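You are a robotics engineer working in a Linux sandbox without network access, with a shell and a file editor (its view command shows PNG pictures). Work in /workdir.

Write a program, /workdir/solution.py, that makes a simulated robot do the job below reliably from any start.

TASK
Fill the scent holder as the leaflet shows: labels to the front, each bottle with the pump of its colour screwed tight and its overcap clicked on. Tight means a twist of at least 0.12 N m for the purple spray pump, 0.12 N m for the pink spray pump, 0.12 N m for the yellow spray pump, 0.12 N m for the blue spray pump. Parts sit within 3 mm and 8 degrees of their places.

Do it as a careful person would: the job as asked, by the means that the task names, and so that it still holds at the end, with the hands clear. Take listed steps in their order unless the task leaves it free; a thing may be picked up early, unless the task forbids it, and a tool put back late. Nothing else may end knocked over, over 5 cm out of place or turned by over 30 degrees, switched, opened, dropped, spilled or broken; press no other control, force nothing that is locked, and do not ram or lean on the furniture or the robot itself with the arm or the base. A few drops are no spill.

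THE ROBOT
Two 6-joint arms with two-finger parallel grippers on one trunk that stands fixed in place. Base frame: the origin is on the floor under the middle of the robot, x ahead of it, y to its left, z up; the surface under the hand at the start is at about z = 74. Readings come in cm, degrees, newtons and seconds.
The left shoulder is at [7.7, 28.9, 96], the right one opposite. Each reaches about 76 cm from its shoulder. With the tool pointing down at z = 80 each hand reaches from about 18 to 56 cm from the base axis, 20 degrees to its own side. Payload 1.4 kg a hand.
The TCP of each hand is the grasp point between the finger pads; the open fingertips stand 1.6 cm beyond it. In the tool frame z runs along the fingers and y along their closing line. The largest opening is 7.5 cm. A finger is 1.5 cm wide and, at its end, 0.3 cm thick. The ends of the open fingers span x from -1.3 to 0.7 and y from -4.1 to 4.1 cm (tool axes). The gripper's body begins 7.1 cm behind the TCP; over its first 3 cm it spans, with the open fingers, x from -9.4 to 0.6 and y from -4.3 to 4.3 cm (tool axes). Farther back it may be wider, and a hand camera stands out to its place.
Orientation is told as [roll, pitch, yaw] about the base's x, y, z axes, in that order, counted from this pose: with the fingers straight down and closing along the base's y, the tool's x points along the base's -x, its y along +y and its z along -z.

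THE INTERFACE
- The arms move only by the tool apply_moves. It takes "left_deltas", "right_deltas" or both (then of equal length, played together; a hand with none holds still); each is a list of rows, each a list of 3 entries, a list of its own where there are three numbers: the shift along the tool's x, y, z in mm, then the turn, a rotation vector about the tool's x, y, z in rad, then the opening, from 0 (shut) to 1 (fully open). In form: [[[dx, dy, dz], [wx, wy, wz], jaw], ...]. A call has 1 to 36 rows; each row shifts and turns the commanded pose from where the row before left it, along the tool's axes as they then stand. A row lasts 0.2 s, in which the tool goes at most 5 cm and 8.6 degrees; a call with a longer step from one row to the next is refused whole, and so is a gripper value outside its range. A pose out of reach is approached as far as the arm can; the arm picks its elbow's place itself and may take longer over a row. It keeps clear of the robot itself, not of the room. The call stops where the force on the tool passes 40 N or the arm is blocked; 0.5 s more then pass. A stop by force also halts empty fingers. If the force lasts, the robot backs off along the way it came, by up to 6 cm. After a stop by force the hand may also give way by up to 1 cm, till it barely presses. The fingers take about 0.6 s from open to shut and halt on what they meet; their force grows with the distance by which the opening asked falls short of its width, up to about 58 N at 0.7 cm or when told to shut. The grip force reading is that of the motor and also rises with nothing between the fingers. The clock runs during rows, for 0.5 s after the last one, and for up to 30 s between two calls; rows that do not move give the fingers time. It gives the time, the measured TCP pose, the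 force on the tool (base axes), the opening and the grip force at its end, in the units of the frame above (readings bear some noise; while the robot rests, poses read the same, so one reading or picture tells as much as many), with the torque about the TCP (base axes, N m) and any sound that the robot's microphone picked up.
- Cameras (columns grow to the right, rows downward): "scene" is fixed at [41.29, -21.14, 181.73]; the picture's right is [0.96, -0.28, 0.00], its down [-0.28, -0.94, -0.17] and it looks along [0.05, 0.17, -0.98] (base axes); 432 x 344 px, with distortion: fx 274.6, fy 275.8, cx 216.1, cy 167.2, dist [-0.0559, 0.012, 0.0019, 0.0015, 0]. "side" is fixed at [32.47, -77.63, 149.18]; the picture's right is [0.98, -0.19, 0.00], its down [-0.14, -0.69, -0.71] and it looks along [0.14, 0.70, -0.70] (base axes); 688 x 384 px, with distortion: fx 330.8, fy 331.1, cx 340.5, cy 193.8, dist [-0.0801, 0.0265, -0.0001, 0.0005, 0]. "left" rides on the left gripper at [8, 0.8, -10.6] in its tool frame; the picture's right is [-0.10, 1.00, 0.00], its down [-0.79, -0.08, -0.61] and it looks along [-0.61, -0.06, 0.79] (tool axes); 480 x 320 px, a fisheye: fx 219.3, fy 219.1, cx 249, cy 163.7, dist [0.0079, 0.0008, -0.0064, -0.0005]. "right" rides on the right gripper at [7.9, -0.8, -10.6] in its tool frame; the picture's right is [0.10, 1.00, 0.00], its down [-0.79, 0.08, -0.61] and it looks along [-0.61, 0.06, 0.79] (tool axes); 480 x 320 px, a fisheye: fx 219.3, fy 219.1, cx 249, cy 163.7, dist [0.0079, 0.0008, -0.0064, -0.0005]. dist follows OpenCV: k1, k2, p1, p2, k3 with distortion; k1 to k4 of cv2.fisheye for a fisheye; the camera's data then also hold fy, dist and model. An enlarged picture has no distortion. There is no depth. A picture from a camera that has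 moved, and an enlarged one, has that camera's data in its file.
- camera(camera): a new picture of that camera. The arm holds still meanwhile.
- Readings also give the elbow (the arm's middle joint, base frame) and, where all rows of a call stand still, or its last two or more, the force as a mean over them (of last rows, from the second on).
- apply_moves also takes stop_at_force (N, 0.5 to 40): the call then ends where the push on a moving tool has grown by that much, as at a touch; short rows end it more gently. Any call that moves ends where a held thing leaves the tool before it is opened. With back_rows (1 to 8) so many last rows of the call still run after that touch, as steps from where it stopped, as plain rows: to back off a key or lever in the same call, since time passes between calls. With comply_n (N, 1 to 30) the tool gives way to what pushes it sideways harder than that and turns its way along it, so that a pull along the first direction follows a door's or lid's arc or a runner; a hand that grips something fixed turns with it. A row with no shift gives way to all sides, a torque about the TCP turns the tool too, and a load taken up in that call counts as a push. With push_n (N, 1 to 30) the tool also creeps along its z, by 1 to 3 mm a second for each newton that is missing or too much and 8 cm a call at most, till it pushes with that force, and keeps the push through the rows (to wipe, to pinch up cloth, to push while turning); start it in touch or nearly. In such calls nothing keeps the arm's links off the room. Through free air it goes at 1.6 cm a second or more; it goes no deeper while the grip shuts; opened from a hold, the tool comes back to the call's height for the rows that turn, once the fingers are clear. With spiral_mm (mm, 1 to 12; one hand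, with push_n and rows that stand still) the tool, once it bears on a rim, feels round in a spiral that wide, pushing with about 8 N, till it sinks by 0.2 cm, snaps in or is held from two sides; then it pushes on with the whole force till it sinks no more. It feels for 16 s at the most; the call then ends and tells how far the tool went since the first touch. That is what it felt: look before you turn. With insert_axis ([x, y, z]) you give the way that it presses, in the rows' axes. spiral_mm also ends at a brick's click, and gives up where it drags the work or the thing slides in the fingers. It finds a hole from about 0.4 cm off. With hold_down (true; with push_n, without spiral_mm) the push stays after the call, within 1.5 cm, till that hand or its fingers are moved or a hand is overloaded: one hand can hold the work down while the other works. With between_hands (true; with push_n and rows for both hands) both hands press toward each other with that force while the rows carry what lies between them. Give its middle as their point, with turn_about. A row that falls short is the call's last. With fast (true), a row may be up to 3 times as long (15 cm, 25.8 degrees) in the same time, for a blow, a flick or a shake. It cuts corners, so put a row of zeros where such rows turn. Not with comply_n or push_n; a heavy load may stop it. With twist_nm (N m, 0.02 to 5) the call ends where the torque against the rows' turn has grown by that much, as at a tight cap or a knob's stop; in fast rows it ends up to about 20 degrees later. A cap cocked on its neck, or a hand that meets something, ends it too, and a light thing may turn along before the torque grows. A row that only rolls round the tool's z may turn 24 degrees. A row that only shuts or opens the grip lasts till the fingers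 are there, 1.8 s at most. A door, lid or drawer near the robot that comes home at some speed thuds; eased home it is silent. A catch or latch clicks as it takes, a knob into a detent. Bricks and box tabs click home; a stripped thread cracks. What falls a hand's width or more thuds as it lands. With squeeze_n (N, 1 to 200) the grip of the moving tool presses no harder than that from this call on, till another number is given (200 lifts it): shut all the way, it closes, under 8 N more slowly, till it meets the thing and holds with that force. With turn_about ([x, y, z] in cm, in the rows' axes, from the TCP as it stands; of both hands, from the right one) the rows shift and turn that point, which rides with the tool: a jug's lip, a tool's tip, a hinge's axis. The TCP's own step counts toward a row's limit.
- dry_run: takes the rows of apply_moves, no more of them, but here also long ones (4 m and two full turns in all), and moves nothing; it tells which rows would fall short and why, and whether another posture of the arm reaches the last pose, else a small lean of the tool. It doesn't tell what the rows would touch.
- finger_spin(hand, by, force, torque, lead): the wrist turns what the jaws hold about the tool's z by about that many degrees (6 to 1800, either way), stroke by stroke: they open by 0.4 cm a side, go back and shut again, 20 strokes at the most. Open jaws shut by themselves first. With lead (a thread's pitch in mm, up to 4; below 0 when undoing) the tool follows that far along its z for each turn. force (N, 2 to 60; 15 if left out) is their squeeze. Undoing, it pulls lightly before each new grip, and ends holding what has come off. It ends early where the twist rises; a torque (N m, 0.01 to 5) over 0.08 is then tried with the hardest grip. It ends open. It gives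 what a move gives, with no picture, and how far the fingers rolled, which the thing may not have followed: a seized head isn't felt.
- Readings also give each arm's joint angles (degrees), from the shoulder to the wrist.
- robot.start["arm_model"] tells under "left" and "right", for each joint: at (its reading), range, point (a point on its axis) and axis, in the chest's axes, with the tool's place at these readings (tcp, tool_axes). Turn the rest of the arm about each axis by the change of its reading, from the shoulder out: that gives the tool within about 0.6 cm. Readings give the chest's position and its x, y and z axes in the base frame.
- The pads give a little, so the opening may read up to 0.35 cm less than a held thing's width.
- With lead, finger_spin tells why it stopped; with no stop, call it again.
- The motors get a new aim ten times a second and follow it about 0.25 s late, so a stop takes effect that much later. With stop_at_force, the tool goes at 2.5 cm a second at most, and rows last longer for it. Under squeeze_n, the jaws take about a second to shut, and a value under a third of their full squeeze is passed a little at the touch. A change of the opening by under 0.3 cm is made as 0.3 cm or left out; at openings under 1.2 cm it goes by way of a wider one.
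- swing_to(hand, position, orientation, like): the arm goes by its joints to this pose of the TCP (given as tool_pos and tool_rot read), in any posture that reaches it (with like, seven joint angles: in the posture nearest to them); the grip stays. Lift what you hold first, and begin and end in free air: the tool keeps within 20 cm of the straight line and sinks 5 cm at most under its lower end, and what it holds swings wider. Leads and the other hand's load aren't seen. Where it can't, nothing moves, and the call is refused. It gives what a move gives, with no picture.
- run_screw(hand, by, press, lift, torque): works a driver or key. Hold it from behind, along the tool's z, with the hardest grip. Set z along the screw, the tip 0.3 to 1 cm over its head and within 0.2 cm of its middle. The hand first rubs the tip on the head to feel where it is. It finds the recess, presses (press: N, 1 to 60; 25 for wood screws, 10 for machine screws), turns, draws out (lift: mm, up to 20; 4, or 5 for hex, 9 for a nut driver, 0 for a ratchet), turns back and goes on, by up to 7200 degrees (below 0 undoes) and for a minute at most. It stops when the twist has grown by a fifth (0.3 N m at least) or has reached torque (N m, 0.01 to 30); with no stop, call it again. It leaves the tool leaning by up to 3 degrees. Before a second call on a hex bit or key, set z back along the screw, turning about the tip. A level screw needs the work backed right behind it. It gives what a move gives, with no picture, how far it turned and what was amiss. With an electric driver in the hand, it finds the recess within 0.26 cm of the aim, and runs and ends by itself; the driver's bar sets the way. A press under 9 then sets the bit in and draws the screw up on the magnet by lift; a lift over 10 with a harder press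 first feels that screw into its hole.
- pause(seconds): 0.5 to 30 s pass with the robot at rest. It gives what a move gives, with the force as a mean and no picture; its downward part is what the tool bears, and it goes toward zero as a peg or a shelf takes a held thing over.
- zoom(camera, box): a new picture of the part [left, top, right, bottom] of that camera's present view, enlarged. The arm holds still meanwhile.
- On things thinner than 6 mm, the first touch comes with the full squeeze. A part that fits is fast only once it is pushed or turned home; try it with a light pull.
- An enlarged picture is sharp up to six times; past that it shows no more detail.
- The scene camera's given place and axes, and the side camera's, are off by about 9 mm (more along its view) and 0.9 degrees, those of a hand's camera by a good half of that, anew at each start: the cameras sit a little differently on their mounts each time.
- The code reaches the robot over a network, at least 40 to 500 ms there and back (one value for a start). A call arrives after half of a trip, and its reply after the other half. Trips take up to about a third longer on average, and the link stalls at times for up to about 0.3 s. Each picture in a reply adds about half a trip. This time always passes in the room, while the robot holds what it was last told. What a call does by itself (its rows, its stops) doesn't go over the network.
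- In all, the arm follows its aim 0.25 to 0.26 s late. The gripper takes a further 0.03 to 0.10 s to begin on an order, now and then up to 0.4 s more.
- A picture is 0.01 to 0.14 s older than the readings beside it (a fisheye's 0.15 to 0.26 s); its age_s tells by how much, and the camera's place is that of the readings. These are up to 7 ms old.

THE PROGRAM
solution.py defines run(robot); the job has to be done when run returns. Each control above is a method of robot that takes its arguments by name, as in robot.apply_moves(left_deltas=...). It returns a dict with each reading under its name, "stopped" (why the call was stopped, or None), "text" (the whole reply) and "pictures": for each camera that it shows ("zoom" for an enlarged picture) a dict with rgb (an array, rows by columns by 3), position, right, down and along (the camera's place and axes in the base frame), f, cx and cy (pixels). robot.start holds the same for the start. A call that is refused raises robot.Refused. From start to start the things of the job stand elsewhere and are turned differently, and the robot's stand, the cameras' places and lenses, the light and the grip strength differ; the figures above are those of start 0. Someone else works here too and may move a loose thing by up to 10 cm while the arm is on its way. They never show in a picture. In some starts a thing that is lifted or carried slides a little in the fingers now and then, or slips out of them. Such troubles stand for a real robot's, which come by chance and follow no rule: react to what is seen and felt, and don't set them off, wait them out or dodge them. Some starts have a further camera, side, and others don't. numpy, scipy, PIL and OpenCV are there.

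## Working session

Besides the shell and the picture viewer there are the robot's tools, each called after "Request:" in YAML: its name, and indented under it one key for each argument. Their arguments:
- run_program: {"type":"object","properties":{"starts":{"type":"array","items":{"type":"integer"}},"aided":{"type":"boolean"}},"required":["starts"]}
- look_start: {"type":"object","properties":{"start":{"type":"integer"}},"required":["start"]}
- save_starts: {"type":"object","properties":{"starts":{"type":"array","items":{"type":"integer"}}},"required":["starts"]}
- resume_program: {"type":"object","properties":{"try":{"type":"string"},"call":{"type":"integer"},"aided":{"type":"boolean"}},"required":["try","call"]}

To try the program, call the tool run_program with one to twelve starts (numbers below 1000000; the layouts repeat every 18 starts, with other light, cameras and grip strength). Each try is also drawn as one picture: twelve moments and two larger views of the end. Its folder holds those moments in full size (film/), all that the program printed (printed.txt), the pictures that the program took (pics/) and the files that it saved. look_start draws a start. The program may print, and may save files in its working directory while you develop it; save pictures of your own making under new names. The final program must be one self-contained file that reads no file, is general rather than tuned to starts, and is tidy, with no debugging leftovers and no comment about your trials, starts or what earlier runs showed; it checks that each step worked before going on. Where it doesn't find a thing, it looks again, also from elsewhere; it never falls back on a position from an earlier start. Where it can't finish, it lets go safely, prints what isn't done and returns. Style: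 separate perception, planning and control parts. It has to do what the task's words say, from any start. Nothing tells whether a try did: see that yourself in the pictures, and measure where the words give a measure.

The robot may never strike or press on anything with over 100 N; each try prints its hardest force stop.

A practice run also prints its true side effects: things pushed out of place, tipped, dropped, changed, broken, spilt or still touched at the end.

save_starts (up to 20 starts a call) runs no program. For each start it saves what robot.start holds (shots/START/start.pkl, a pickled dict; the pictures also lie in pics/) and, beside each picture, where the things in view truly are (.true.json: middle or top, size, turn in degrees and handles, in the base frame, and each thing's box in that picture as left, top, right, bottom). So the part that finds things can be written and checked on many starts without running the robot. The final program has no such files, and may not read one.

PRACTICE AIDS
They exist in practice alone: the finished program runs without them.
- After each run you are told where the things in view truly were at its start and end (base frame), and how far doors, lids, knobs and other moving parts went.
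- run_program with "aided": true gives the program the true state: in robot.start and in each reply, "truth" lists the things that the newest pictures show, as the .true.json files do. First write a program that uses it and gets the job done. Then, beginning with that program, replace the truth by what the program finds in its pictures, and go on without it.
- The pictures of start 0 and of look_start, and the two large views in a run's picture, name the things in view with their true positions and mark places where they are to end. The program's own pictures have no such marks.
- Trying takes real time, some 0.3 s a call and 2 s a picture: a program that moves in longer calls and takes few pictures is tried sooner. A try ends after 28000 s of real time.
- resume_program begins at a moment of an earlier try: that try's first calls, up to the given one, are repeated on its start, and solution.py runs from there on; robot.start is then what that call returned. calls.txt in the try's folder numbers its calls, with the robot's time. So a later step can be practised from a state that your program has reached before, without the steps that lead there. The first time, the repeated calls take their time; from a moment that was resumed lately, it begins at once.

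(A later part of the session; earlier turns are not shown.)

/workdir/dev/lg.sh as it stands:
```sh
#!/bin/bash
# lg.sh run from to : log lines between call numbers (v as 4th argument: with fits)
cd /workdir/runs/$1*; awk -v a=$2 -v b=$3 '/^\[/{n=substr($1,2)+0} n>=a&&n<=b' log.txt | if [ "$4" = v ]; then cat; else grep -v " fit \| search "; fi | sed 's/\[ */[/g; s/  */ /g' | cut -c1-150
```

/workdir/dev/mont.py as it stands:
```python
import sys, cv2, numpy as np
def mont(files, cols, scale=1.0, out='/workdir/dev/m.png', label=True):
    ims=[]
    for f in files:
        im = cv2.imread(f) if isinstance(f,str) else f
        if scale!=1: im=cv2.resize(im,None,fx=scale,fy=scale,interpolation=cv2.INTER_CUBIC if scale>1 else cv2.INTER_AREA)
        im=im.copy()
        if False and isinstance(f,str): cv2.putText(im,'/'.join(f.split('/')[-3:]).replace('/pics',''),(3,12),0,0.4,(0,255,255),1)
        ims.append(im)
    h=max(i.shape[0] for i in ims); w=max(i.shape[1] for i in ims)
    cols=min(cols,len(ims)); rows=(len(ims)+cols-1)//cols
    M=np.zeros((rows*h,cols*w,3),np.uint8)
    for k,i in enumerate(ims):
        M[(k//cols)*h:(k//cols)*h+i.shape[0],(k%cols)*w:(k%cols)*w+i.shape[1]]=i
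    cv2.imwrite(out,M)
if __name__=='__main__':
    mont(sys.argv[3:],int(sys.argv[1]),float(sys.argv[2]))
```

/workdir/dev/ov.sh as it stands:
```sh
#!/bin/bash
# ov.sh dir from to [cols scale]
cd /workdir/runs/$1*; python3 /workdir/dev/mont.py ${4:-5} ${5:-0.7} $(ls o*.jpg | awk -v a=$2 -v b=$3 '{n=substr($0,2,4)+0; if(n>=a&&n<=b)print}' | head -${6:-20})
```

```bash
cd /workdir/runs; for s in 1 2 3 4 5 6 7 8 9 10 11 12; do echo "== $s $(tail -1 038_start$s/log.txt)"; grep -E "SETBACK|MOVED|STOP|EXC|FAILED|thud" 038_start$s/log.txt | sed 's/\[ */[/g; s/  */ /g' | cut -c1-170 | awk '{k=$0; sub(/^\[[^]]*\]/,"",k); if(!(k in seen)){seen[k]=1; print}}' | head -14; done
```

```text
== 1 [1305 2591s] END real 1683 s
[390 760s] MOVED stand xyz [57.07 -39.05 73.98] yaw 108.4 lean 0.2 -> xyz [58.36 -43.55 73.91] yaw 109.2 lean 0.2
[538 1094s] MOVED stand xyz [58.36 -43.55 73.91] yaw 109.2 lean 0.2 -> xyz [57.17 -39.42 73.98] yaw 109.4 lean 0.0
[696 1420s] MOVED stand xyz [57.17 -39.42 73.98] yaw 109.4 lean 0.0 -> xyz [50.83 -42.73 74. ] yaw 145.9 lean 0.0
[862 1771s] MOVED stand xyz [50.83 -42.73 74. ] yaw 145.9 lean 0.0 -> xyz [57.03 -39.8 73.88] yaw 108.9 lean 0.0
[1005 2061s] SETBACK the purple cap is not where it was ['install', 'carry', 'pick', 'locate']
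== 2 [1479 2975s] END real 1845 s
[511 1022s] SETBACK the purple pump is not in its place ['screw', 'sight', '<lambda>', 'sight_stack']
[720 1420s] FAILED purple pump the purple pump is not in its place
[782 1547s] SETBACK the pink pump is not in its place ['screw', 'sight', '<lambda>', 'sight_stack']
[816 1613s] SETBACK the pink pump is not where it was ['install', 'carry', 'inspect', 'locate']
[1018 2010s] FAILED pink pump the pink pump is not in its place
== 3 [1409 2639s] END real 1817 s
[127 226s] STOP stopped in row 7 (left hand): the held thing left the tool; the commanded pose is now the measured one
[127 226s] SETBACK the left arm was stopped: stopped in row 7 (left hand): the held thing left the tool; the commanded pose is now the measured one ['move', 'follow', 'fo
[276 517s] STOP stopped in row 8 (right hand): the held thing left the tool; the commanded pose is now the measured one
[276 517s] SETBACK the right arm was stopped: stopped in row 8 (right hand): the held thing left the tool; the commanded pose is now the measured one ['travel', 'follow',
[765 1428s] FAILED blue bottle the right arm was stopped: stopped in row 8 (right hand): the held thing left the tool; the commanded pose is now the measured one
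[1274 2426s] MOVED stand xyz [56.52 -38.94 73.97] yaw 95.4 lean 0.2 -> xyz [63.3 -30.4 74. ] yaw 5.8 lean 0.0
== 4 [1313 2406s] END real 1571 s
[535 944s] SETBACK the pink bottle is not in its pocket ['screw', 'sight', '<lambda>', 'sight_stack']
[554 982s] SETBACK no hand can bring the pink pump to its place ['work', 'install', 'carry', 'transfer']
[709 1313s] MOVED stand xyz [55.51 -34.32 73.99] yaw 102.0 lean 0.1 -> xyz [55.99 -39.3 73.97] yaw 102.2 lean 0.0
[867 1617s] MOVED stand xyz [55.99 -39.3 73.97] yaw 102.2 lean 0.0 -> xyz [55.19 -34.61 73.9 ] yaw 102.2 lean 0.1
== 5 [1232 2287s] END real 1512 s
[644 1189s] MOVED stand xyz [56.99 -36.36 73.98] yaw 115.3 lean 0.2 -> xyz [49.14 -41.12 74. ] yaw 26.4 lean 0.0
[782 1462s] MOVED stand xyz [49.14 -41.12 74. ] yaw 26.4 lean 0.0 -> xyz [56.84 -36.6 73.87] yaw 116.6 lean 0.1
== 6 [1219 2420s] END real 1562 s
[901 1846s] MOVED stand xyz [53.57 -38.57 74. ] yaw 89.6 lean 0.0 -> xyz [46.97 -37.71 74. ] yaw 52.3 lean 0.0
[901 1846s] SETBACK something is in the way of the purple cap ['install', 'carry', 'pick', 'look_around']
[914 1861s] MOVED stand xyz [46.97 -37.71 74. ] yaw 52.3 lean 0.0 -> xyz [53.58 -38.72 73.98] yaw 90.1 lean 0.1
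[921 1881s] MOVED stand xyz [53.58 -38.72 73.98] yaw 90.1 lean 0.1 -> xyz [47.28 -37.7 74. ] yaw 53.5 lean 0.0
[933 1895s] MOVED stand xyz [47.28 -37.7 74. ] yaw 53.5 lean 0.0 -> xyz [53.58 -38.72 73.98] yaw 90.1 lean 0.1
[940 1914s] MOVED stand xyz [53.58 -38.72 73.98] yaw 90.1 lean 0.1 -> xyz [57.56 -37.01 74. ] yaw 114.4 lean 0.0
[1076 2166s] MOVED stand xyz [57.56 -37.01 74. ] yaw 114.4 lean 0.0 -> xyz [53.48 -33.86 74.04] yaw 90.3 lean 0.0
[1146 2290s] MOVED stand xyz [53.48 -33.86 74.04] yaw 90.3 lean 0.0 -> xyz [53.48 -38.75 74.06] yaw 90.5 lean 0.0
== 7 [1374 2511s] END real 1722 s
[1105 2090s] MOVED stand xyz [53.67 -33.41 74. ] yaw 83.4 lean 0.0 -> xyz [52.45 -41.35 74.04] yaw 83.8 lean 0.0
[1208 2251s] SETBACK the yellow cap is not where it was ['install', 'carry', 'pick', 'locate']
[1220 2261s] MOVED stand xyz [52.45 -41.35 74.04] yaw 83.8 lean 0.0 -> xyz [53.68 -33.4 74. ] yaw 83.1 lean 0.0
[1306 2401s] MOVED stand xyz [53.68 -33.4 74. ] yaw 83.1 lean 0.0 -> xyz [52.91 -36.43 73.99] yaw 83.5 lean 0.0
== 8 [1251 2277s] END real 1506 s
[22 22s] SETBACK the holder does not show well ['_ppp', 'prepare', 'calibrate', 'sight_holder']
[59 107s] SETBACK no hand can bring the purple bottle to its place ['work', 'install', 'carry', 'transfer']
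[255 431s] FAILED purple bottle no hand can bring the purple bottle to its place
[1181 2167s] MOVED stand xyz [53.76 -31.13 74.02] yaw 75.5 lean 0.2 -> xyz [52.6 -34.88 73.94] yaw 76.4 lean 0.0
== 9 [1278 2479s] END real 1602 s
[661 1324s] MOVED stand xyz [61.79 -29.15 74. ] yaw 127.3 lean 0.1 -> xyz [57.07 -32.57 74. ] yaw 152.6 lean 0.0
[826 1650s] MOVED stand xyz [57.07 -32.57 74. ] yaw 152.6 lean 0.0 -> xyz [61.45 -29.85 73.87] yaw 126.6 lean 0.1
[1140 2258s] MOVED stand xyz [61.45 -29.85 73.87] yaw 126.6 lean 0.1 -> xyz [58.9 -25.53 74.02] yaw 126.8 lean 0.0
[1208 2364s] MOVED stand xyz [58.9 -25.53 74.02] yaw 126.8 lean 0.0 -> xyz [61.66 -29.53 73.94] yaw 127.3 lean 0.1
== 10 [1643 3306s] END real 2134 s
[559 1029s] SETBACK the purple pump does not go in ['install', 'carry', 'insert', 'feed']
[762 1467s] SETBACK the pink bottle is not in its pocket ['sight', 'sight_axis', '<lambda>', 'sight_stack']
[809 1558s] SETBACK the fingers miss the pink pump ['work', 'install', 'carry', 'pick']
[829 1586s] MOVED yellow cap xyz [39.79 -9.63 74. ] yaw -0.5 lean 0.0 -> xyz [35.75 -12.39 75.23] yaw 128.2 lean 90.0
[833 1603s] SETBACK no hand can bring the pink pump to its place ['work', 'install', 'carry', 'transfer']
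[1005 1953s] FAILED pink pump no hand can bring the pink pump to its place
[1039 2024s] STOP stopped in row 6 (right hand): the held thing left the tool; the commanded pose is now the measured one
[1039 2024s] SETBACK the right arm was stopped: stopped in row 6 (right hand): the held thing left the tool; the commanded pose is now the measured one ['travel', 'follow
[1121 2170s] SETBACK the yellow pump is not in its place ['screw', 'sight', '<lambda>', 'sight_stack']
[1141 2220s] SETBACK no hand can bring the yellow pump to its place ['work', 'install', 'carry', 'transfer']
[1219 2406s] SETBACK the yellow pump is not where it was ['install', 'carry', 'inspect', 'locate']
[1344 2669s] FAILED yellow pump the yellow pump is not where it was
[1623 3263s] SETBACK the blue bottle is not in its pocket ['click', 'sight', '<lambda>', 'sight_stack']
== 11 [1233 2344s] END real 1553 s
[264 466s] SETBACK the blue bottle does not sit in the fingers as it should ['install', 'carry', 'set_down', 'check_hold']
[267 469s] SETBACK the blue bottle does not sit in the fingers as it should ['work', 'install', 'recover', 'check_hold']
[945 1851s] SETBACK the purple cap is not where it was ['install', 'carry', 'pick', 'locate']
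== 12 [1405 2596s] END real 1769 s
[1118 2120s] MOVED stand xyz [59.7 -31.33 74. ] yaw 99.0 lean 0.1 -> xyz [66.23 -41.03 74. ] yaw 152.3 lean 0.0
```

```bash
cd /workdir/runs; for s in 1 2 3 4 5 6 7 8 9 10 11 12; do echo -n "$s: "; grep FED 038_start$s/log.txt | awk '{printf "%s%s ", substr($5,1,1), $8}'; echo; done
```

```text
1: b3 b1 b4 b1 p1 p1 p1 p1 p1 p1 p1 p2 c1 c1 c1 c1 c1 c1 c1 c1 
2: b6 b1 b1 b3 p1 p1 p1 p1 p0 p2 p1 p1 c1 c1 c1 c1 
3: b1 b1 b1 p1 p1 p1 p1 p1 p1 c1 c1 c1 c1 c1 c1 
4: b1 b1 b1 b1 p1 p1 p1 p2 p1 p1 p1 p1 c1 c1 c1 c1 c1 c1 c1 c1 
5: b4 b1 b1 b3 p1 p2 p1 p1 p1 p1 p1 p2 c1 c1 c1 c1 c1 c1 c1 c1 
6: b3 b1 b1 b1 p1 p1 p1 p1 p1 p1 p1 p1 c1 c1 c1 c1 c1 c1 c1 c1 
7: b1 b4 b1 b3 p1 p2 p1 p1 p1 p1 p1 p1 c1 c1 c1 c3 c1 c1 c1 c1 
8: b4 b1 b1 p1 p1 p1 p2 p1 p1 c1 c1 c1 c1 c1 c1 
9: b1 b1 b1 b1 p1 p1 p1 p1 p1 p1 p1 p1 c1 c1 c1 c1 c1 c1 c1 c1 
10: b3 b1 b1 b1 p1 p1 p1 p0 p1 p1 p1 p1 c1 c1 c1 c1 
11: b3 b1 b1 b1 p1 p1 p1 p1 p1 p1 p1 p2 c1 c1 c1 c1 c1 c1 c1 c1 
12: b6 b3 b3 b1 p1 p1 p1 p2 p1 p2 p1 p1 c1 c1 c1 c2 c1 c1 c1 c1 
```

```bash
cd /workdir/dev; ./lg.sh 038_start2 470 560 v; ./ov.sh 038_start2 500 535 4 0.8
```

```text
[471 945s] settle [-0.01 -0.43 -2.59] -> [-0.1 0.01 -0.1 ] 0.11 in 3
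[472 945s] held 1 0.80 [0. -0.02 -0.07] [0.42 -0.1 -0.01] xyz [49.35 8.84 91.74] yaw 154.2 lean 0.6
[473 945s] fit purple 0.80 xyz [49.32 8.6 74.58] yaw -91.0 lean 0.3
[473 945s] stack 0.00 xyz [49.32 8.6 74.58] yaw -91.0 lean 0.3
[474 948s] line_up [0.08 -0.16 -0.54] -> [-0.04 -0.13 -0.63] 0.08 in 1
[480 958s] plunge -0.54 [0.26 0.16 0.54] [-7.9 -7. -2.3] in 6
[483 964s] sink -0.59 [0.26 0.29 0.59] [2.7 1.7 -0.7] in 3
[483 964s] FED purple pump 0.70 tries 1 [0. 0.]
[484 964s] held 1 0.96 [0. -0.03 -0.07] [-0.34 0.23 -0.02] xyz [49.25 8.44 87.41] yaw 154.2 lean 0.6
[485 964s] fit purple 0.78 xyz [49.24 8.65 74.63] yaw -91.1 lean 0.2
[485 964s] stack 0.00 xyz [49.24 8.65 74.63] yaw -91.1 lean 0.2
[488 971s] sink 0.03 [0.03 0.09 -0.03] [0.6 1. 0.3] in 3
[489 971s] held 1 0.94 [-0.01 -0.03 -0.07] [-0.31 0.28 -0.01] xyz [49.26 8.56 85.77] yaw 154.4 lean 0.2
[490 971s] fit purple 0.77 xyz [49.16 8.72 74.52] yaw -91.0 lean 0.3
[490 971s] stack 0.00 xyz [49.16 8.72 74.52] yaw -91.0 lean 0.3
[491 974s] settle [0.01 0.23 -0.94] -> [0.12 0.08 -0.27] 0.22 in 1
[492 974s] held 1 0.94 [-0. -0.03 -0.07] [-0.32 0.25 -0.01] xyz [49.13 8.72 85.1 ] yaw 154.3 lean 0.1
[493 974s] fit purple 0.71 xyz [49.02 8.83 74.5 ] yaw -90.9 lean 0.3
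[493 974s] stack 0.00 xyz [49.02 8.83 74.5 ] yaw -90.9 lean 0.3
[495 980s] line_up [-0.02 0.2 -0.8 ] -> [-0.15 -0.1 -0.98] 0.03 in 2
[504 995s] plunge 0.07 [-0.12 -0.17 -0.07] [-7.4 -7.3 2.5] in 9
[504 995s] FED purple pump 0.90 tries 1 [0.07 0.07]
[504 995s] release right
[507 1001s] screw purple pump
[507 1001s] Stroke(hand='left', lean=20, first=np.int64(55), last=np.int64(-105))
[507 1001s] go right xyz [19. -50. 97.] head -58 lean 0
[509 1014s] go left xyz [48.9 8.8 90.9] head 55 lean 20
[511 1022s] fit purple 0.10 xyz [48.94 9.02 74.84] yaw -90.0 lean 0.0
[511 1022s] axis fit 8.45 0.14
[511 1022s] SETBACK the purple pump is not in its place ['screw', 'sight', '<lambda>', 'sight_stack']
[511 1022s] TROUBLE purple pump the purple pump is not in its place
[511 1022s] CHECKPOINT rec
[511 1022s] recover purple pump
[512 1024s] withdraw left
[512 1024s] find purple pump
[512 1024s] go left xyz [19. 50. 97.] head 58 lean 0
[522 1031s] SURVEY [] missing ['purple pump']
[522 1031s] spot purple pump [49.12 9.02 85.3 ]
[522 1031s] go left xyz [39.8 12.8 98.3] head -26 lean 30
[524 1045s] search purple 0.71 xyz [48.88 9.07 83.91] yaw -96.0 lean 0.0
[524 1045s] fit purple 1.00 xyz [49.01 9.01 83.75] yaw -96.9 lean 1.5
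[524 1045s] fit purple 0.59 xyz [48.97 9.13 83.72] yaw -94.5 lean 6.2
[524 1045s] fit purple 0.45 xyz [48.75 8.78 83.81] yaw -96.0 lean 16.4
[524 1045s] fit purple 0.88 xyz [48.95 9.05 83.74] yaw -98.1 lean 3.1
[524 1045s] fit purple 0.72 xyz [49.14 8.98 83.81] yaw -98.8 lean 12.7
[524 1045s] search purple 0.00 None
[524 1045s] search purple 0.39 xyz [46.6 11.3 75.36] yaw 76.8 lean 90.0
[524 1045s] fit purple 0.29 xyz [46.54 11.33 75.6 ] yaw -118.1 lean 88.3
[524 1045s] fit purple 0.34 xyz [46.58 11.47 75.87] yaw 99.9 lean 102.2
[524 1045s] fit purple 0.46 xyz [46.89 11.44 74.91] yaw -92.6 lean 70.2
[524 1045s] fit purple 0.44 xyz [46.57 11.47 75.24] yaw -176.7 lean 80.2
[524 1045s] fit purple 0.27 xyz [46.74 11.38 75.59] yaw 1.3 lean 100.2
[525 1045s] fit purple 0.90 xyz [48.94 9.05 74.78] yaw -90.7 lean 0.1
[525 1045s] axis fit 9.11 0.96
[525 1045s] fit purple 0.98 xyz [48.94 9.04 74.77] yaw -90.7 lean 0.1
[525 1045s] stack 9.11 xyz [48.94 9.04 74.77] yaw -90.7 lean 0.1
[525 1045s] screw purple pump
[525 1045s] Stroke(hand='left', lean=20, first=np.int64(55), last=np.int64(-105))
[525 1045s] go left xyz [48.9 8.8 91. ] head 55 lean 20
[527 1052s] fit purple 0.11 xyz [49.11 9. 74.8 ] yaw -89.7 lean 0.1
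[527 1052s] axis fit 8.61 0.15
[527 1052s] SETBACK the purple pump is not in its place ['screw', 'sight', '<lambda>', 'sight_stack']
[527 1052s] TROUBLE purple pump the purple pump is not in its place
[527 1052s] CHECKPOINT rec
[527 1052s] recover purple pump
[528 1054s] withdraw left
[528 1054s] find purple pump
[528 1054s] go left xyz [19. 50. 97.] head 58 lean 0
[538 1061s] SURVEY [] missing ['purple pump']
[538 1061s] spot purple pump [49.12 9.02 85.3 ]
[538 1061s] go left xyz [39.8 12.8 98.3] head -26 lean 30
[540 1075s] search purple 0.73 xyz [48.87 9.13 83.93] yaw -94.4 lean 0.0
[540 1075s] search purple 0.00 None
[540 1075s] search purple 0.41 xyz [46.32 7.17 75.35] yaw -57.8 lean 90.0
[540 1075s] fit purple 0.42 xyz [46.29 7.17 75.44] yaw -52.4 lean 91.5
[540 1075s] fit purple 0.37 xyz [46.17 7.33 75.09] yaw 82.5 lean 79.2
[540 1075s] fit purple 0.37 xyz [46.28 7.14 75.93] yaw -86.7 lean 106.9
[540 1075s] fit purple 0.40 xyz [46.33 7.2 75.04] yaw 177.1 lean 74.1
[540 1075s] fit purple 0.35 xyz [46.44 7.06 75.75] yaw -1.9 lean 105.3
[541 1075s] fit purple 0.98 xyz [48.98 9.1 74.75] yaw -90.7 lean 0.1
[541 1075s] axis fit 9.13 0.95
[541 1075s] fit purple 0.98 xyz [48.98 9.1 74.76] yaw -90.7 lean 0.1
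[541 1075s] stack 9.13 xyz [48.98 9.1 74.76] yaw -90.7 lean 0.1
[541 1075s] screw purple pump
[541 1075s] Stroke(hand='left', lean=20, first=np.int64(55), last=np.int64(-105))
[541 1075s] go left xyz [48.9 8.8 91. ] head 55 lean 20
[543 1082s] fit purple 0.11 xyz [49.1 9.09 74.76] yaw -90.4 lean 0.1
[543 1082s] axis fit 8.49 0.18
[543 1082s] SETBACK the purple pump is not in its place ['screw', 'sight', '<lambda>', 'sight_stack']
[543 1082s] TROUBLE purple pump the purple pump is not in its place
[543 1082s] CHECKPOINT rec
[543 1082s] recover purple pump
[544 1084s] withdraw left
[544 1084s] find purple pump
[544 1084s] go left xyz [19. 50. 97.] head 58 lean 0
[554 1091s] SURVEY [] missing ['purple pump']
[554 1091s] spot purple pump [49.12 9.02 85.3 ]
[554 1091s] go left xyz [39.8 12.8 98.3] head -26 lean 30
[556 1105s] search purple 0.77 xyz [48.87 9.17 83.96] yaw -93.6 lean 0.1
[556 1105s] search purple 0.00 None
[556 1105s] search purple 0.38 xyz [44.65 6.97 75.33] yaw -77.6 lean 90.0
[556 1105s] fit purple 0.51 xyz [44.73 6.94 75.21] yaw 121.4 lean 88.7
[556 1105s] fit purple 0.47 xyz [44.97 7.16 75.32] yaw 89.5 lean 72.3
[556 1105s] fit purple 0.41 xyz [44.38 6.98 75.73] yaw -88.7 lean 106.6
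[556 1105s] fit purple 0.45 xyz [44.69 6.97 75.41] yaw 176.6 lean 89.1
[556 1105s] fit purple 0.55 xyz [44.56 6.98 75.48] yaw -7.7 lean 91.5
[557 1105s] fit purple 0.99 xyz [49.03 9.07 74.71] yaw -90.7 lean 0.2
[557 1105s] axis fit 9.15 0.97
[557 1105s] fit purple 0.98 xyz [49.02 9.07 74.73] yaw -90.7 lean 0.2
[557 1105s] stack 9.15 xyz [49.02 9.07 74.73] yaw -90.7 lean 0.2
[557 1105s] screw purple pump
[557 1105s] Stroke(hand='left', lean=20, first=np.int64(55), last=np.int64(-105))
[557 1105s] go left xyz [48.9 8.8 91. ] head 55 lean 20
[559 1112s] fit purple 0.10 xyz [49.09 8.89 74.8 ] yaw -89.9 lean 0.0
[559 1112s] axis fit 8.85 0.18
[559 1112s] SETBACK the purple pump is not in its place ['screw', 'sight', '<lambda>', 'sight_stack']
[559 1112s] TROUBLE purple pump the purple pump is not in its place
[559 1112s] CHECKPOINT rec
[559 1112s] recover purple pump
[560 1115s] withdraw left
[560 1115s] find purple pump
[560 1115s] go left xyz [19. 50. 97.] head 58 lean 0
```

View /workdir/dev/m.png

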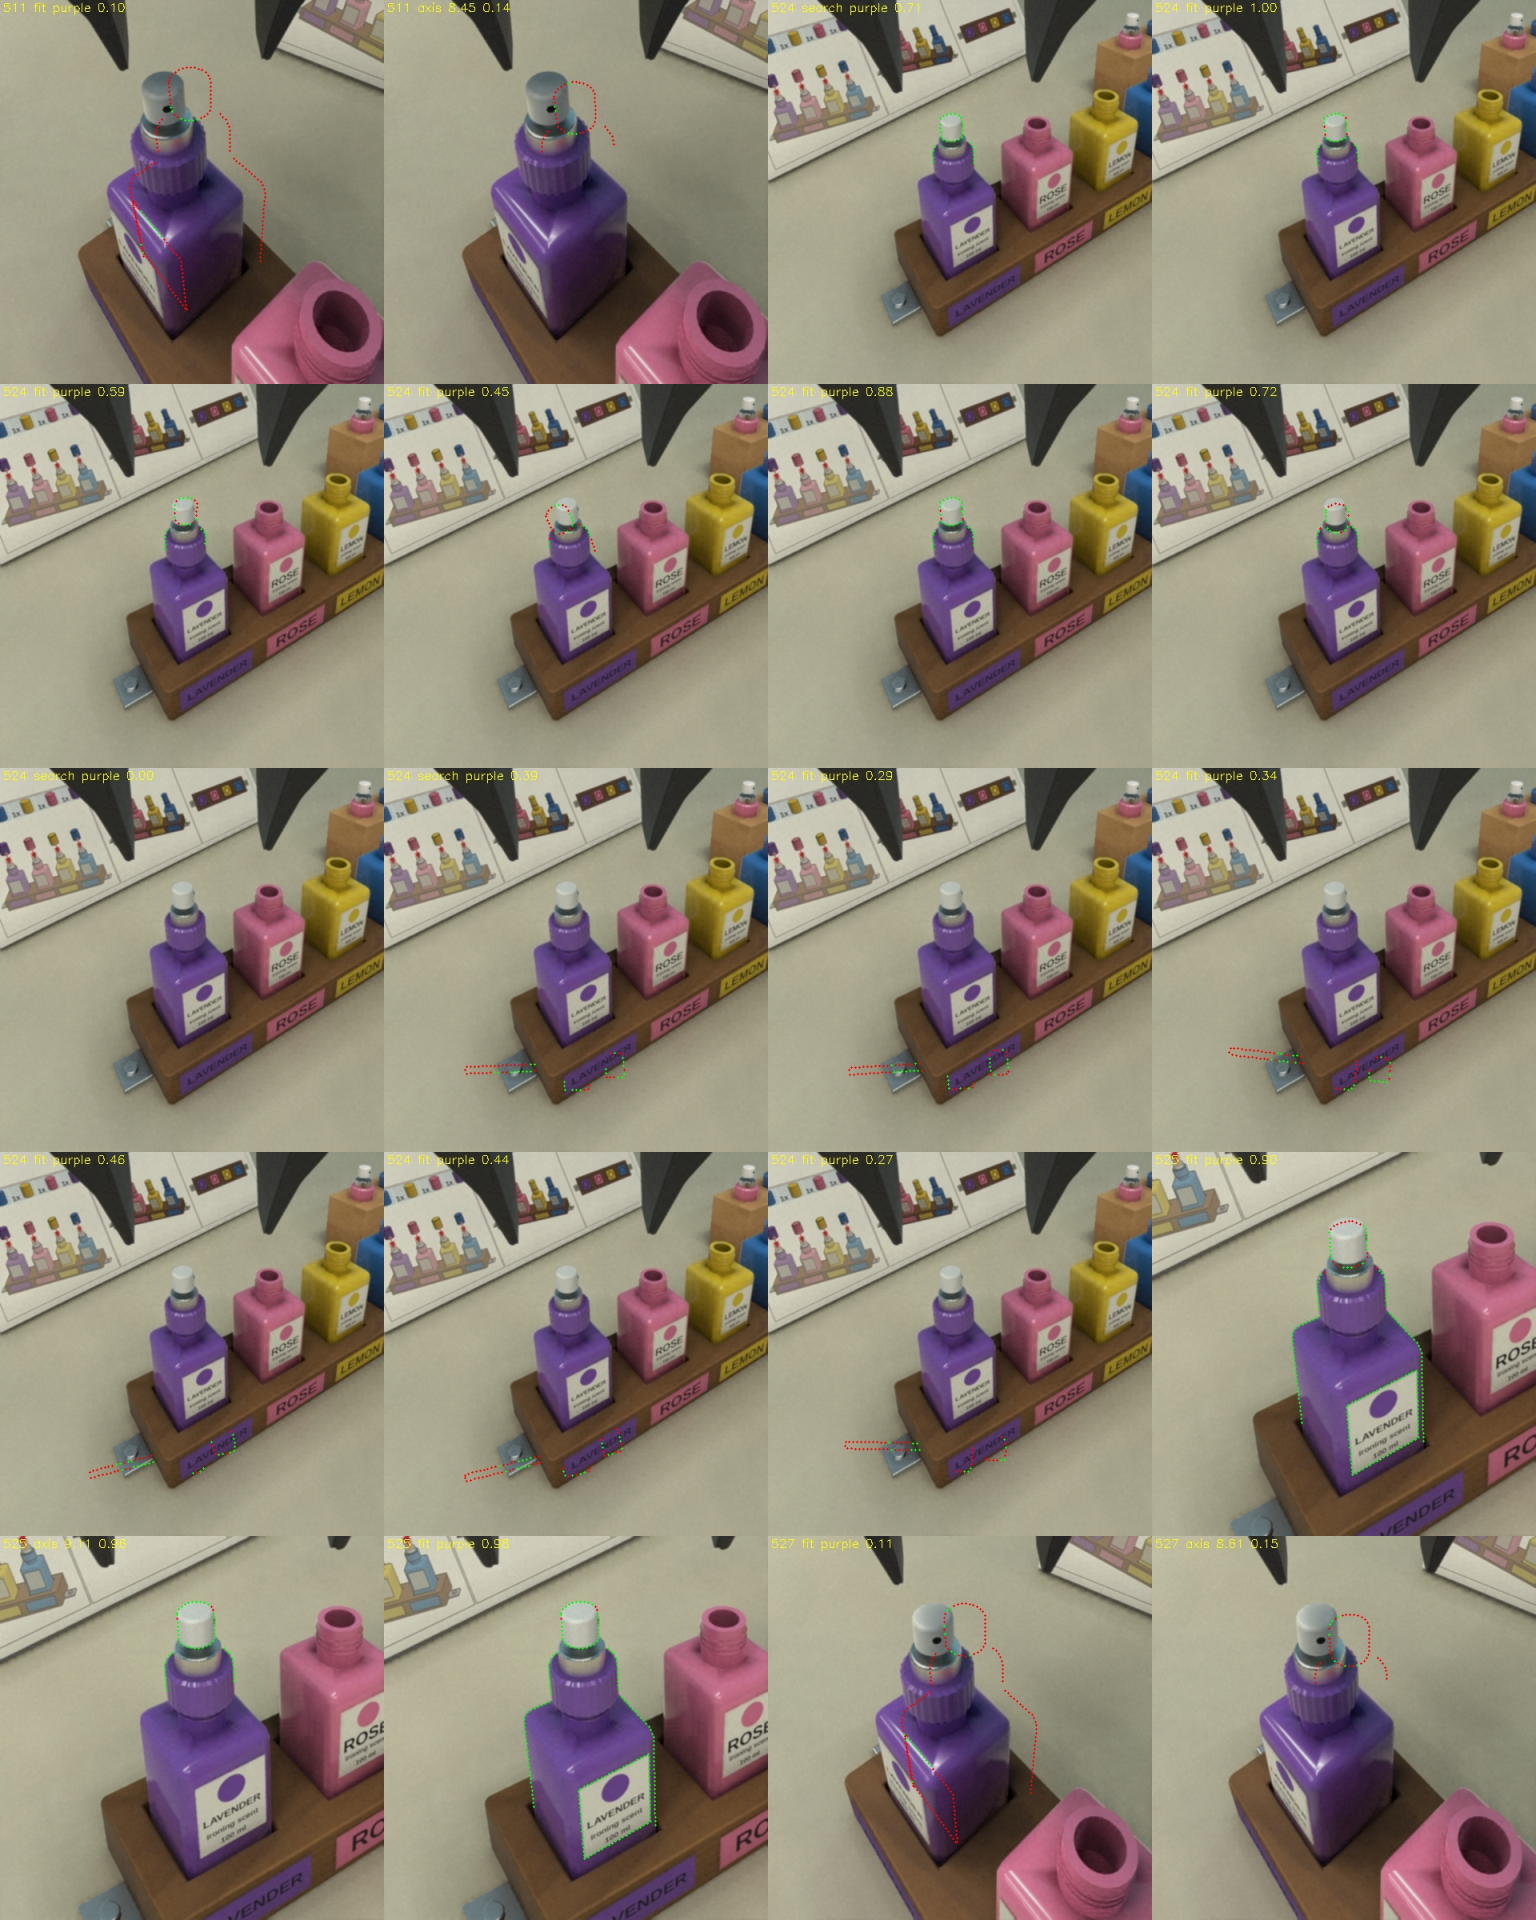

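```bash
cd /workdir/dev; ./lg.sh 038_start3 108 160 v | head -70; echo ......; ./lg.sh 038_start3 225 400 | head -90
```

```text
[108 192s] search purple 0.99 xyz [47.77 4.99 74.78] yaw -89.7 lean 0.4
[108 192s] DONE purple bottle None
[108 192s] CHECKPOINT purplebottle
[108 192s] INSTALL pink bottle
[108 192s] inspect pink bottle
[108 192s] go left xyz [39.5 19.3 89.4] head -16 lean 20
[110 196s] search pink 0.84 xyz [44.15 19.66 74.03] yaw 47.5 lean 0.2
[110 196s] PLAN pink bottle xyz [44.15 19.66 74. ] yaw -132.5 lean 0.0 left xyz [43.9 19.9 80.4] head -43 lean 25 final
[110 196s] pick left pink bottle xyz [-0. -0.4 6.4] head 90 lean 25
[110 196s] go left xyz [43.9 19.9 87.4] head -43 lean 25
[112 199s] search pink 0.96 xyz [44.18 19.68 73.93] yaw -132.9 lean 0.1
[115 202s] search pink 0.96 xyz [44.16 19.64 73.88] yaw -133.0 lean 0.1
[115 202s] settle [-0.1 -0.01 -0.14] -> [-0.1 -0.01 -0.14] 0.11 in 0
[122 217s] settle [0.03 -0.01 -0.42] -> [-0. -0.03 0.07] 0.08 in 6
[123 217s] search pink 0.91 xyz [44.23 19.56 73.91] yaw -132.8 lean 0.1
[124 219s] settle [0.05 -0.11 0.1 ] -> [0.05 0.02 0.07] 0.09 in 1
[127 226s] STOP stopped in row 7 (left hand): the held thing left the tool; the commanded pose is now the measured one
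[127 226s] TEXT stopped in row 7 (left hand): the held thing left the tool; the commanded pose is now the measured one
[127 226s] SETBACK the left arm was stopped: stopped in row 7 (left hand): the held thing left the tool; the commanded pose is now the measured one ['
[127 226s] TROUBLE pink bottle the left arm was stopped: stopped in row 7 (left hand): the held thing left the tool; the commanded pose is now the mea
[127 226s] CHECKPOINT rec
[127 226s] recover pink bottle
[128 227s] withdraw left
[129 227s] held 1 0.23 [0.09 0.14 -0.12] [0.58 -0.3 0.21] xyz [44.71 19.26 77.84] yaw -132.7 lean 1.4
[130 227s] held 4 0.95 [0.13 0.16 -4.07] [-0.69 -0.33 0.39] xyz [44.75 19.2 73.88] yaw -132.5 lean 0.1
[130 227s] PLAN pink bottle xyz [44.75 19.2 73.88] yaw -132.5 lean 0.1 left xyz [44.5 19.5 80.3] head -43 lean 25 final
[130 227s] seat left pink bottle
[130 227s] go left xyz [47.2 -2.1 91.4] head 0 lean 26
[133 237s] held 1 0.93 [-0.06 0. -0.08] [0.06 -0.07 6.28] xyz [47.27 -1.82 79.72] yaw -83.4 lean 1.9
[135 239s] held 1 0.93 [-0.06 -0. -0.08] [0.04 -0.06 6.21] xyz [48.17 -1.93 78.29] yaw -89.6 lean 0.7
[136 239s] fit wood 0.98 xyz [47.83 -5.57 73.97] yaw 0.5 lean 0.4
[140 248s] settle [-0.33 -0.06 -0.8 ] -> [-0.05 0. 0.13] 0.08 in 4
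[141 248s] held 1 0.94 [-0.06 0. -0.08] [0.07 -0.07 6.27] xyz [47.93 -1.98 77.37] yaw -89.5 lean 0.3
[142 248s] fit wood 0.98 xyz [47.83 -5.6 73.96] yaw 0.5 lean 0.4
[144 253s] settle [-0.04 -0.04 -0.4 ] -> [0.15 -0.05 0.02] 0.16 in 2
[145 253s] held 1 0.93 [-0.06 0.01 -0.07] [0.12 -0.05 6.3 ] xyz [47.72 -1.98 76.94] yaw -89.6 lean 0.6
[146 253s] fit wood 0.98 xyz [47.84 -5.56 73.95] yaw 0.6 lean 0.4
[151 262s] line_up [0.15 -0.01 -0.49] -> [-0.16 0.17 -0.6 ] 0.03 in 5
[155 267s] plunge 0.00 [0.16 -0.11 -0. ] [-2.9 3. -0.2] in 4
[155 267s] FED pink bottle 0.60 tries 1 [0. 0.]
[158 272s] sink 0.09 [-0.11 0.02 -0.09] [3.4 -5.1 2.6] in 3
[158 272s] release left
......
[227 414s] settle [0.01 -0.08 -0.03] -> [0.01 -0.08 -0.03] 0.09 in 0
[231 422s] settle [-0.12 0.03 -0.37] -> [-0.05 0.09 0.01] 0.11 in 3
[236 431s] settle [-0.09 -0.06 0.14] -> [-0.04 0.02 -0.03] 0.06 in 4
[242 443s] held 1 0.82 [-0.03 -0.05 0.05] [-0.25 -0.18 0.01] xyz [60.16 21.4 81.09] yaw -11.7 lean 0.2
[242 443s] set_down left xyz [32. -6. 74.] head -75 lean 180
[242 443s] go left xyz [31.9 -5.7 85.4] head -75 lean 25
[245 453s] held 1 0.96 [0.2 -0.06 -0.54] [-0.36 -2.25 0.27] xyz [31.89 -5.59 77.48] yaw -74.7 lean 1.0
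[247 455s] settle [-0.01 0.09 0.32] -> [-0.01 0.09 0.32] 0.19 in 0
[251 461s] sink 1.22 [-0.18 0.38 -1.22] [0.4 -0.5 4.4] in 4
[251 461s] release left
[254 467s] inspect blue bottle
[254 467s] go left xyz [19. 50. 97.] head 58 lean 0
[256 478s] go right xyz [28.3 -9. 89.3] head 42 lean 20
[259 486s] PLAN blue bottle xyz [32.3 -5.81 74. ] yaw -75.1 lean 0.0 right xyz [32.3 -6. 80.5] head 105 lean 10 final
[259 486s] pick right blue bottle xyz [0.2 -0. 6.5] head 180 lean 10
[259 486s] go right xyz [32.3 -6. 87.5] head 105 lean 10
[264 494s] settle [-0.04 -0.11 -0.05] -> [-0.04 -0.11 -0.05] 0.12 in 0
[268 502s] settle [-0.12 0. -0.38] -> [-0.09 -0.07 -0.05] 0.13 in 3
[269 502s] settle [-0.02 -0.13 -0.03] -> [-0.02 -0.13 -0.03] 0.13 in 0
[275 513s] held 1 0.64 [-0.03 -0.05 0.04] [-0.34 -0.03 -0.02] xyz [32.38 -5.9 81.37] yaw -74.8 lean 0.8
[275 513s] seat right blue bottle
[275 513s] go right xyz [48. -16.7 87.4] head 90 lean 10
[276 517s] STOP stopped in row 8 (right hand): the held thing left the tool; the commanded pose is now the measured one
[276 517s] TEXT stopped in row 8 (right hand): the held thing left the tool; the commanded pose is now the measured one
[276 517s] SETBACK the right arm was stopped: stopped in row 8 (right hand): the held thing left the tool; the commanded pose is now the measured one 
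[276 517s] TROUBLE blue bottle the right arm was stopped: stopped in row 8 (right hand): the held thing left the tool; the commanded pose is now the m
[276 517s] CHECKPOINT rec
[276 517s] recover blue bottle
[277 518s] withdraw right
[278 520s] find blue bottle
[278 520s] go right xyz [19. -50. 97.] head -58 lean 0
[290 531s] SURVEY ['blue bottle'] missing []
[290 531s] spot blue bottle [29.55 -3.56 76.1 ]
[290 531s] go right xyz [25.8 -6.8 91.5] head 48 lean 10
[293 543s] inspect blue bottle
[293 543s] go right xyz [26. -5.5 86.8] head 50 lean 20
[295 546s] PLAN blue bottle xyz [30.2 -7.12 76.33] yaw 67.2 lean 89.5 left xyz [29.1 -1.1 77.1] head -80 lean 35 xyz [32. 6. 74.] yaw -120.0 lean 0.0
[295 546s] pick left blue bottle xyz [-0.7 0. 6.1] head 180 lean 55
[295 546s] go right xyz [19. -50. 97.] head -58 lean 0
[297 560s] go left xyz [29.1 -1.1 84.1] head -80 lean 35
[303 574s] settle [0.14 -0.07 -0.24] -> [0.14 -0.07 -0.24] 0.17 in 0
[310 587s] settle [0.11 -0.01 -0.33] -> [0.16 -0.1 0.06] 0.20 in 6
[312 589s] settle [0.22 -0.02 0.15] -> [-0.05 0.13 -0. ] 0.14 in 1
[318 601s] held 1 0.91 [-0.04 0.02 -0.03] [0.09 0.04 0.31] xyz [30.24 -7.92 83.25] yaw -57.1 lean 90.4
[318 601s] set_down left xyz [32. 6. 74.] head -120 lean 180
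[318 601s] go left xyz [32.3 6.6 85. ] head 60 lean 55
[321 610s] held 1 0.78 [-0.02 0.01 -0.05] [0.03 0.01 0.4 ] xyz [32.86 5.99 78.37] yaw -121.0 lean 3.1
[323 612s] settle [-0.12 -0.03 0.28] -> [-0.12 -0.03 0.28] 0.19 in 0
[327 618s] sink 1.23 [-0.23 0.31 -1.23] [-3.8 0.1 3.4] in 4
[327 618s] release left
[330 624s] inspect blue bottle
[330 624s] go left xyz [28.1 7.8 89.4] head -43 lean 20
[332 630s] go left xyz [28.3 3.9 89.4] head 2 lean 20
[334 634s] go left xyz [31. 9.9 89.4] head -88 lean 20
[336 640s] PLAN blue bottle xyz [32.51 5.59 74. ] yaw 60.7 lean 0.0 left xyz [32.5 5.6 80.5] head -119 lean 0 xyz [32. 0. 74.] yaw -150.0 lean 0.0
[336 640s] pick left blue bottle xyz [0. 0. 6.5] head 180 lean 0
[336 640s] go left xyz [32.5 5.6 87.5] head -119 lean 0
[343 653s] settle [-0.58 0.54 -0.25] -> [0.09 -0.08 0.33] 0.16 in 2
[346 659s] settle [-0.17 0.22 -0.56] -> [0.05 -0.05 0.06] 0.09 in 2
[350 666s] settle [0.04 -0.16 0.02] -> [0.06 -0.09 0.04] 0.11 in 3
[356 677s] held 1 0.70 [-0.04 0. 0.09] [-0.06 0.32 0.03] xyz [32.49 5.62 81.19] yaw 59.8 lean 1.0
[356 677s] set_down left xyz [32. 0. 74.] head -150 lean 180
[356 677s] go left xyz [31.9 -0. 85.4] head 30 lean 0
[358 685s] held 1 0.55 [-0.06 0. 0.08] [-0.03 0.39 -0.1 ] xyz [32.47 -0.26 78.88] yaw -150.4 lean 0.7
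[359 685s] held 4 0.66 [0.02 -0.01 0.03] [-0.16 -0.25 -0.03] xyz [32.39 -0.28 78.84] yaw -150.3 lean 0.5
[362 690s] settle [-0.27 0.23 -1.19] -> [-0.08 0.03 0.12] 0.10 in 1
[366 696s] sink 1.14 [-0.14 0.07 -1.14] [-0.3 0.4 2.4] in 4
[366 696s] release left
[369 702s] inspect blue bottle
[369 702s] go left xyz [19. 50. 97.] head 58 lean 0
[370 709s] go right xyz [28.6 -3.1 89.3] head 49 lean 20
[373 719s] go right xyz [19. -50. 97.] head -58 lean 0
[375 728s] go left xyz [27.8 -0.6 89.4] head -3 lean 20
[377 736s] go left xyz [19. 50. 97.] head 58 lean 0
[378 744s] go right xyz [27.6 0.2 89.3] head 4 lean 20
[380 752s] PLAN blue bottle xyz [32.47 0.32 74. ] yaw -150.8 lean 0.0 right xyz [32.5 0.3 80.5] head 119 lean 0 xyz [32. -6. 74.] yaw -150.0 lean 0.0
[380 752s] pick right blue bottle xyz [0. 0. 6.5] head -90 lean 0
[380 752s] go right xyz [32.5 0.3 87.5] head 119 lean 0
[385 764s] settle [0.14 0.2 0.12] -> [0.14 0.2 0.12] 0.25 in 0
[389 773s] settle [-0.04 0.1 -0.43] -> [-0.01 -0.14 -0.04] 0.15 in 3
[393 779s] settle [0.13 -0.27 0.12] -> [0.03 0.12 0.03] 0.13 in 3
[399 790s] held 1 0.55 [-0. -0.14 -0.03] [-0.3 0.02 0.01] xyz [32.27 0.28 81.34] yaw -149.2 lean 0.9
[400 790s] held 4 0.68 [-0.01 -0.05 -0.03] [0.09 -0.02 -0.03] xyz [32.33 0.21 81.35] yaw -149.3 lean 0.5
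[400 790s] set_down right xyz [32. -6. 74.] head -150 lean 180
[400 790s] go right xyz [32.1 -6.1 85.5] head 120 lean 0
```

```bash
cd /workdir/dev; ./ov.sh 038_start3 290 382 6 0.65 30
```

```text
(no output)
```

View /workdir/dev/m.png

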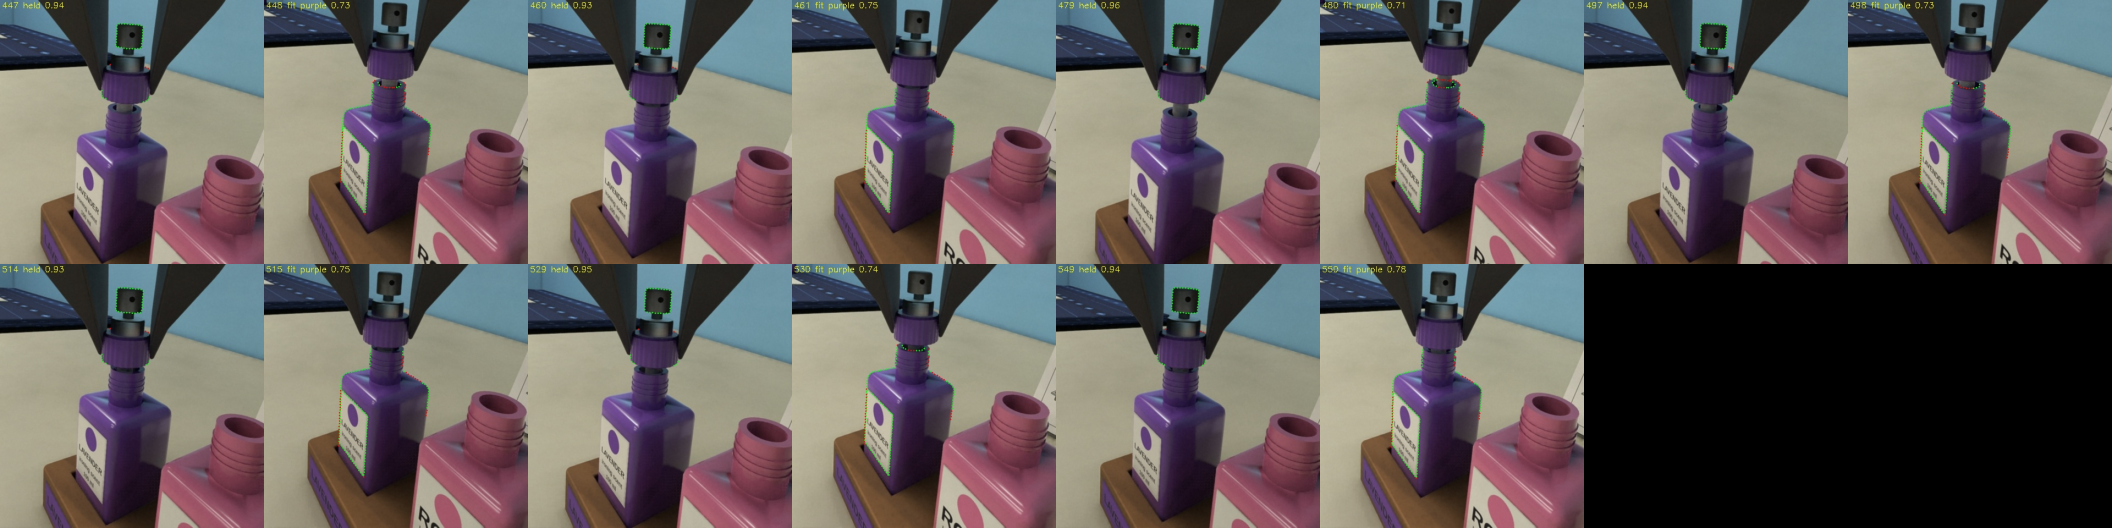

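```bash
cd /workdir/dev; ./lg.sh 038_start10 425 600 | grep -v "stack\|settle" | head -90; ./ov.sh 038_start10 440 560 8 0.55 32
```

```text
[426 814s] held 1 0.95 [0.02 0.02 -0.02] [-0.23 -0.04 -0. ] xyz [46.79 14.63 85.09] yaw 149.6 lean 0.9
[431 822s] line_up [0.14 0.06 -0.8 ] -> [-0.12 -0.15 -1.02] 0.01 in 4
[440 837s] plunge 0.58 [-0.23 -0.36 -0.58] [-3.8 -5.5 3.3] in 9
[442 841s] hoist -0.17 [-0.42 -0.42 -0.17] [2.9 3.6 -2.8] in 2
[447 849s] held 1 0.94 [0.02 0.02 -0.02] [-0.18 -0.04 -0. ] xyz [46.69 14.34 85.02] yaw 149.7 lean 0.2
[449 852s] line_up [-0.14 -0.07 -0.75] -> [-0.08 -0.14 -0.75] 0.04 in 1
[455 862s] plunge 0.62 [0.13 -0.02 -0.62] [-4.1 -3.8 2.8] in 6
[458 867s] hoist -0.09 [0.01 -0.1 -0.09] [5. 3.9 -2.1] in 3
[460 868s] held 1 0.93 [0.02 0.02 -0.02] [-0.32 0.03 0.01] xyz [46.63 14.5 84.61] yaw 149.9 lean 0.3
[464 876s] line_up [-0.02 0.17 -0.29] -> [-0.03 -0.05 -0.39] 0.02 in 3
[470 886s] plunge 0.55 [0.03 -0.27 -0.55] [-6.3 -6.9 3.7] in 6
[473 891s] hoist -0.31 [-0.09 -0.42 -0.31] [5.1 7.4 -1.6] in 3
[479 900s] held 1 0.96 [0.02 0.02 -0.02] [-0.2 -0.04 -0.01] xyz [46.9 14.65 85.09] yaw 149.6 lean 0.4
[483 907s] line_up [-0.11 -0.21 -0.89] -> [-0.09 -0.09 -0.81] 0.03 in 3
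[488 916s] plunge 0.67 [-0.22 -0.18 -0.67] [-6.9 -6.4 3.1] in 5
[493 924s] hoist -0.73 [-0.45 -0.35 -0.73] [3.6 5.4 -1.5] in 5
[497 929s] held 1 0.94 [0.02 0.02 -0.02] [-0.88 0.02 0.01] xyz [46.45 14.46 84.96] yaw 149.7 lean 0.6
[502 938s] line_up [-0.02 0.06 -0.69] -> [-0.08 -0.12 -0.81] 0.02 in 4
[509 950s] plunge 0.62 [0.06 -0.12 -0.62] [-4.2 -5.2 2.8] in 7
[512 955s] hoist -0.24 [-0.16 -0.18 -0.24] [5.1 6.1 -1.2] in 3
[514 956s] held 1 0.93 [0.02 0.01 -0.02] [-0.69 -0.05 0. ] xyz [46.69 14.59 84.68] yaw 149.7 lean 0.7
[517 961s] line_up [0.08 -0.27 -0.42] -> [-0.04 -0.09 -0.37] 0.04 in 2
[524 973s] plunge 0.58 [-0.14 -0.14 -0.58] [-5.8 -5.4 3.8] in 7
[527 978s] hoist -0.25 [-0.26 -0.28 -0.25] [5.1 6.1 -0.8] in 3
[529 979s] held 1 0.95 [0.02 0.01 -0.02] [-0.69 0.07 -0.01] xyz [46.9 14.68 84.73] yaw 149.7 lean 1.2
[534 987s] line_up [-0.04 0.21 -0.52] -> [-0.04 -0.11 -0.63] 0.04 in 4
[540 997s] plunge 0.66 [-0.19 -0.45 -0.66] [-5.9 -7.8 2.9] in 6
[543 1002s] hoist -0.66 [-0.44 -0.56 -0.66] [6.1 7. 0.3] in 3
[549 1013s] held 1 0.94 [0.02 0.02 -0.02] [-0.67 -0. -0.01] xyz [46.41 14.39 84.71] yaw 149.7 lean 0.1
[553 1019s] line_up [-0.12 -0.19 -0.46] -> [-0.07 -0.03 -0.39] 0.04 in 3
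[559 1029s] plunge 0.57 [-0.05 0.04 -0.57] [-7.4 -6.8 2.7] in 6
[559 1029s] SETBACK the purple pump does not go in ['install', 'carry', 'insert', 'feed']
[559 1029s] release right
[560 1031s] TEXT right hand out of reach, approached as far as the arm can: row 1 (row 1: the arm can't take that pose from this posture; short by 0.0
[562 1036s] TROUBLE purple pump the purple pump does not go in
[562 1036s] CHECKPOINT rec
[562 1036s] recover purple pump
[563 1037s] withdraw right
[564 1040s] find purple pump
[564 1040s] go right xyz [19. -50. 97.] head -58 lean 0
[575 1051s] SURVEY [] missing ['purple pump']
[575 1051s] spot purple pump [46.77 14.57 85.3 ]
[575 1051s] go left xyz [36.1 17.8 98.7] head -21 lean 30
[577 1064s] inspect purple pump
[577 1064s] go left xyz [41.2 15.3 96.9] head -21 lean 20
[579 1068s] PLAN purple pump xyz [46.58 14.3 84.31] yaw -89.0 lean 7.9 left xyz [46.3 13.9 86.3] head 51 lean 23 final
[579 1068s] pick left purple pump xyz [0.2 -0.1 2.1] head 140 lean 15
[579 1068s] go left xyz [46.3 13.9 91.3] head 51 lean 23
```

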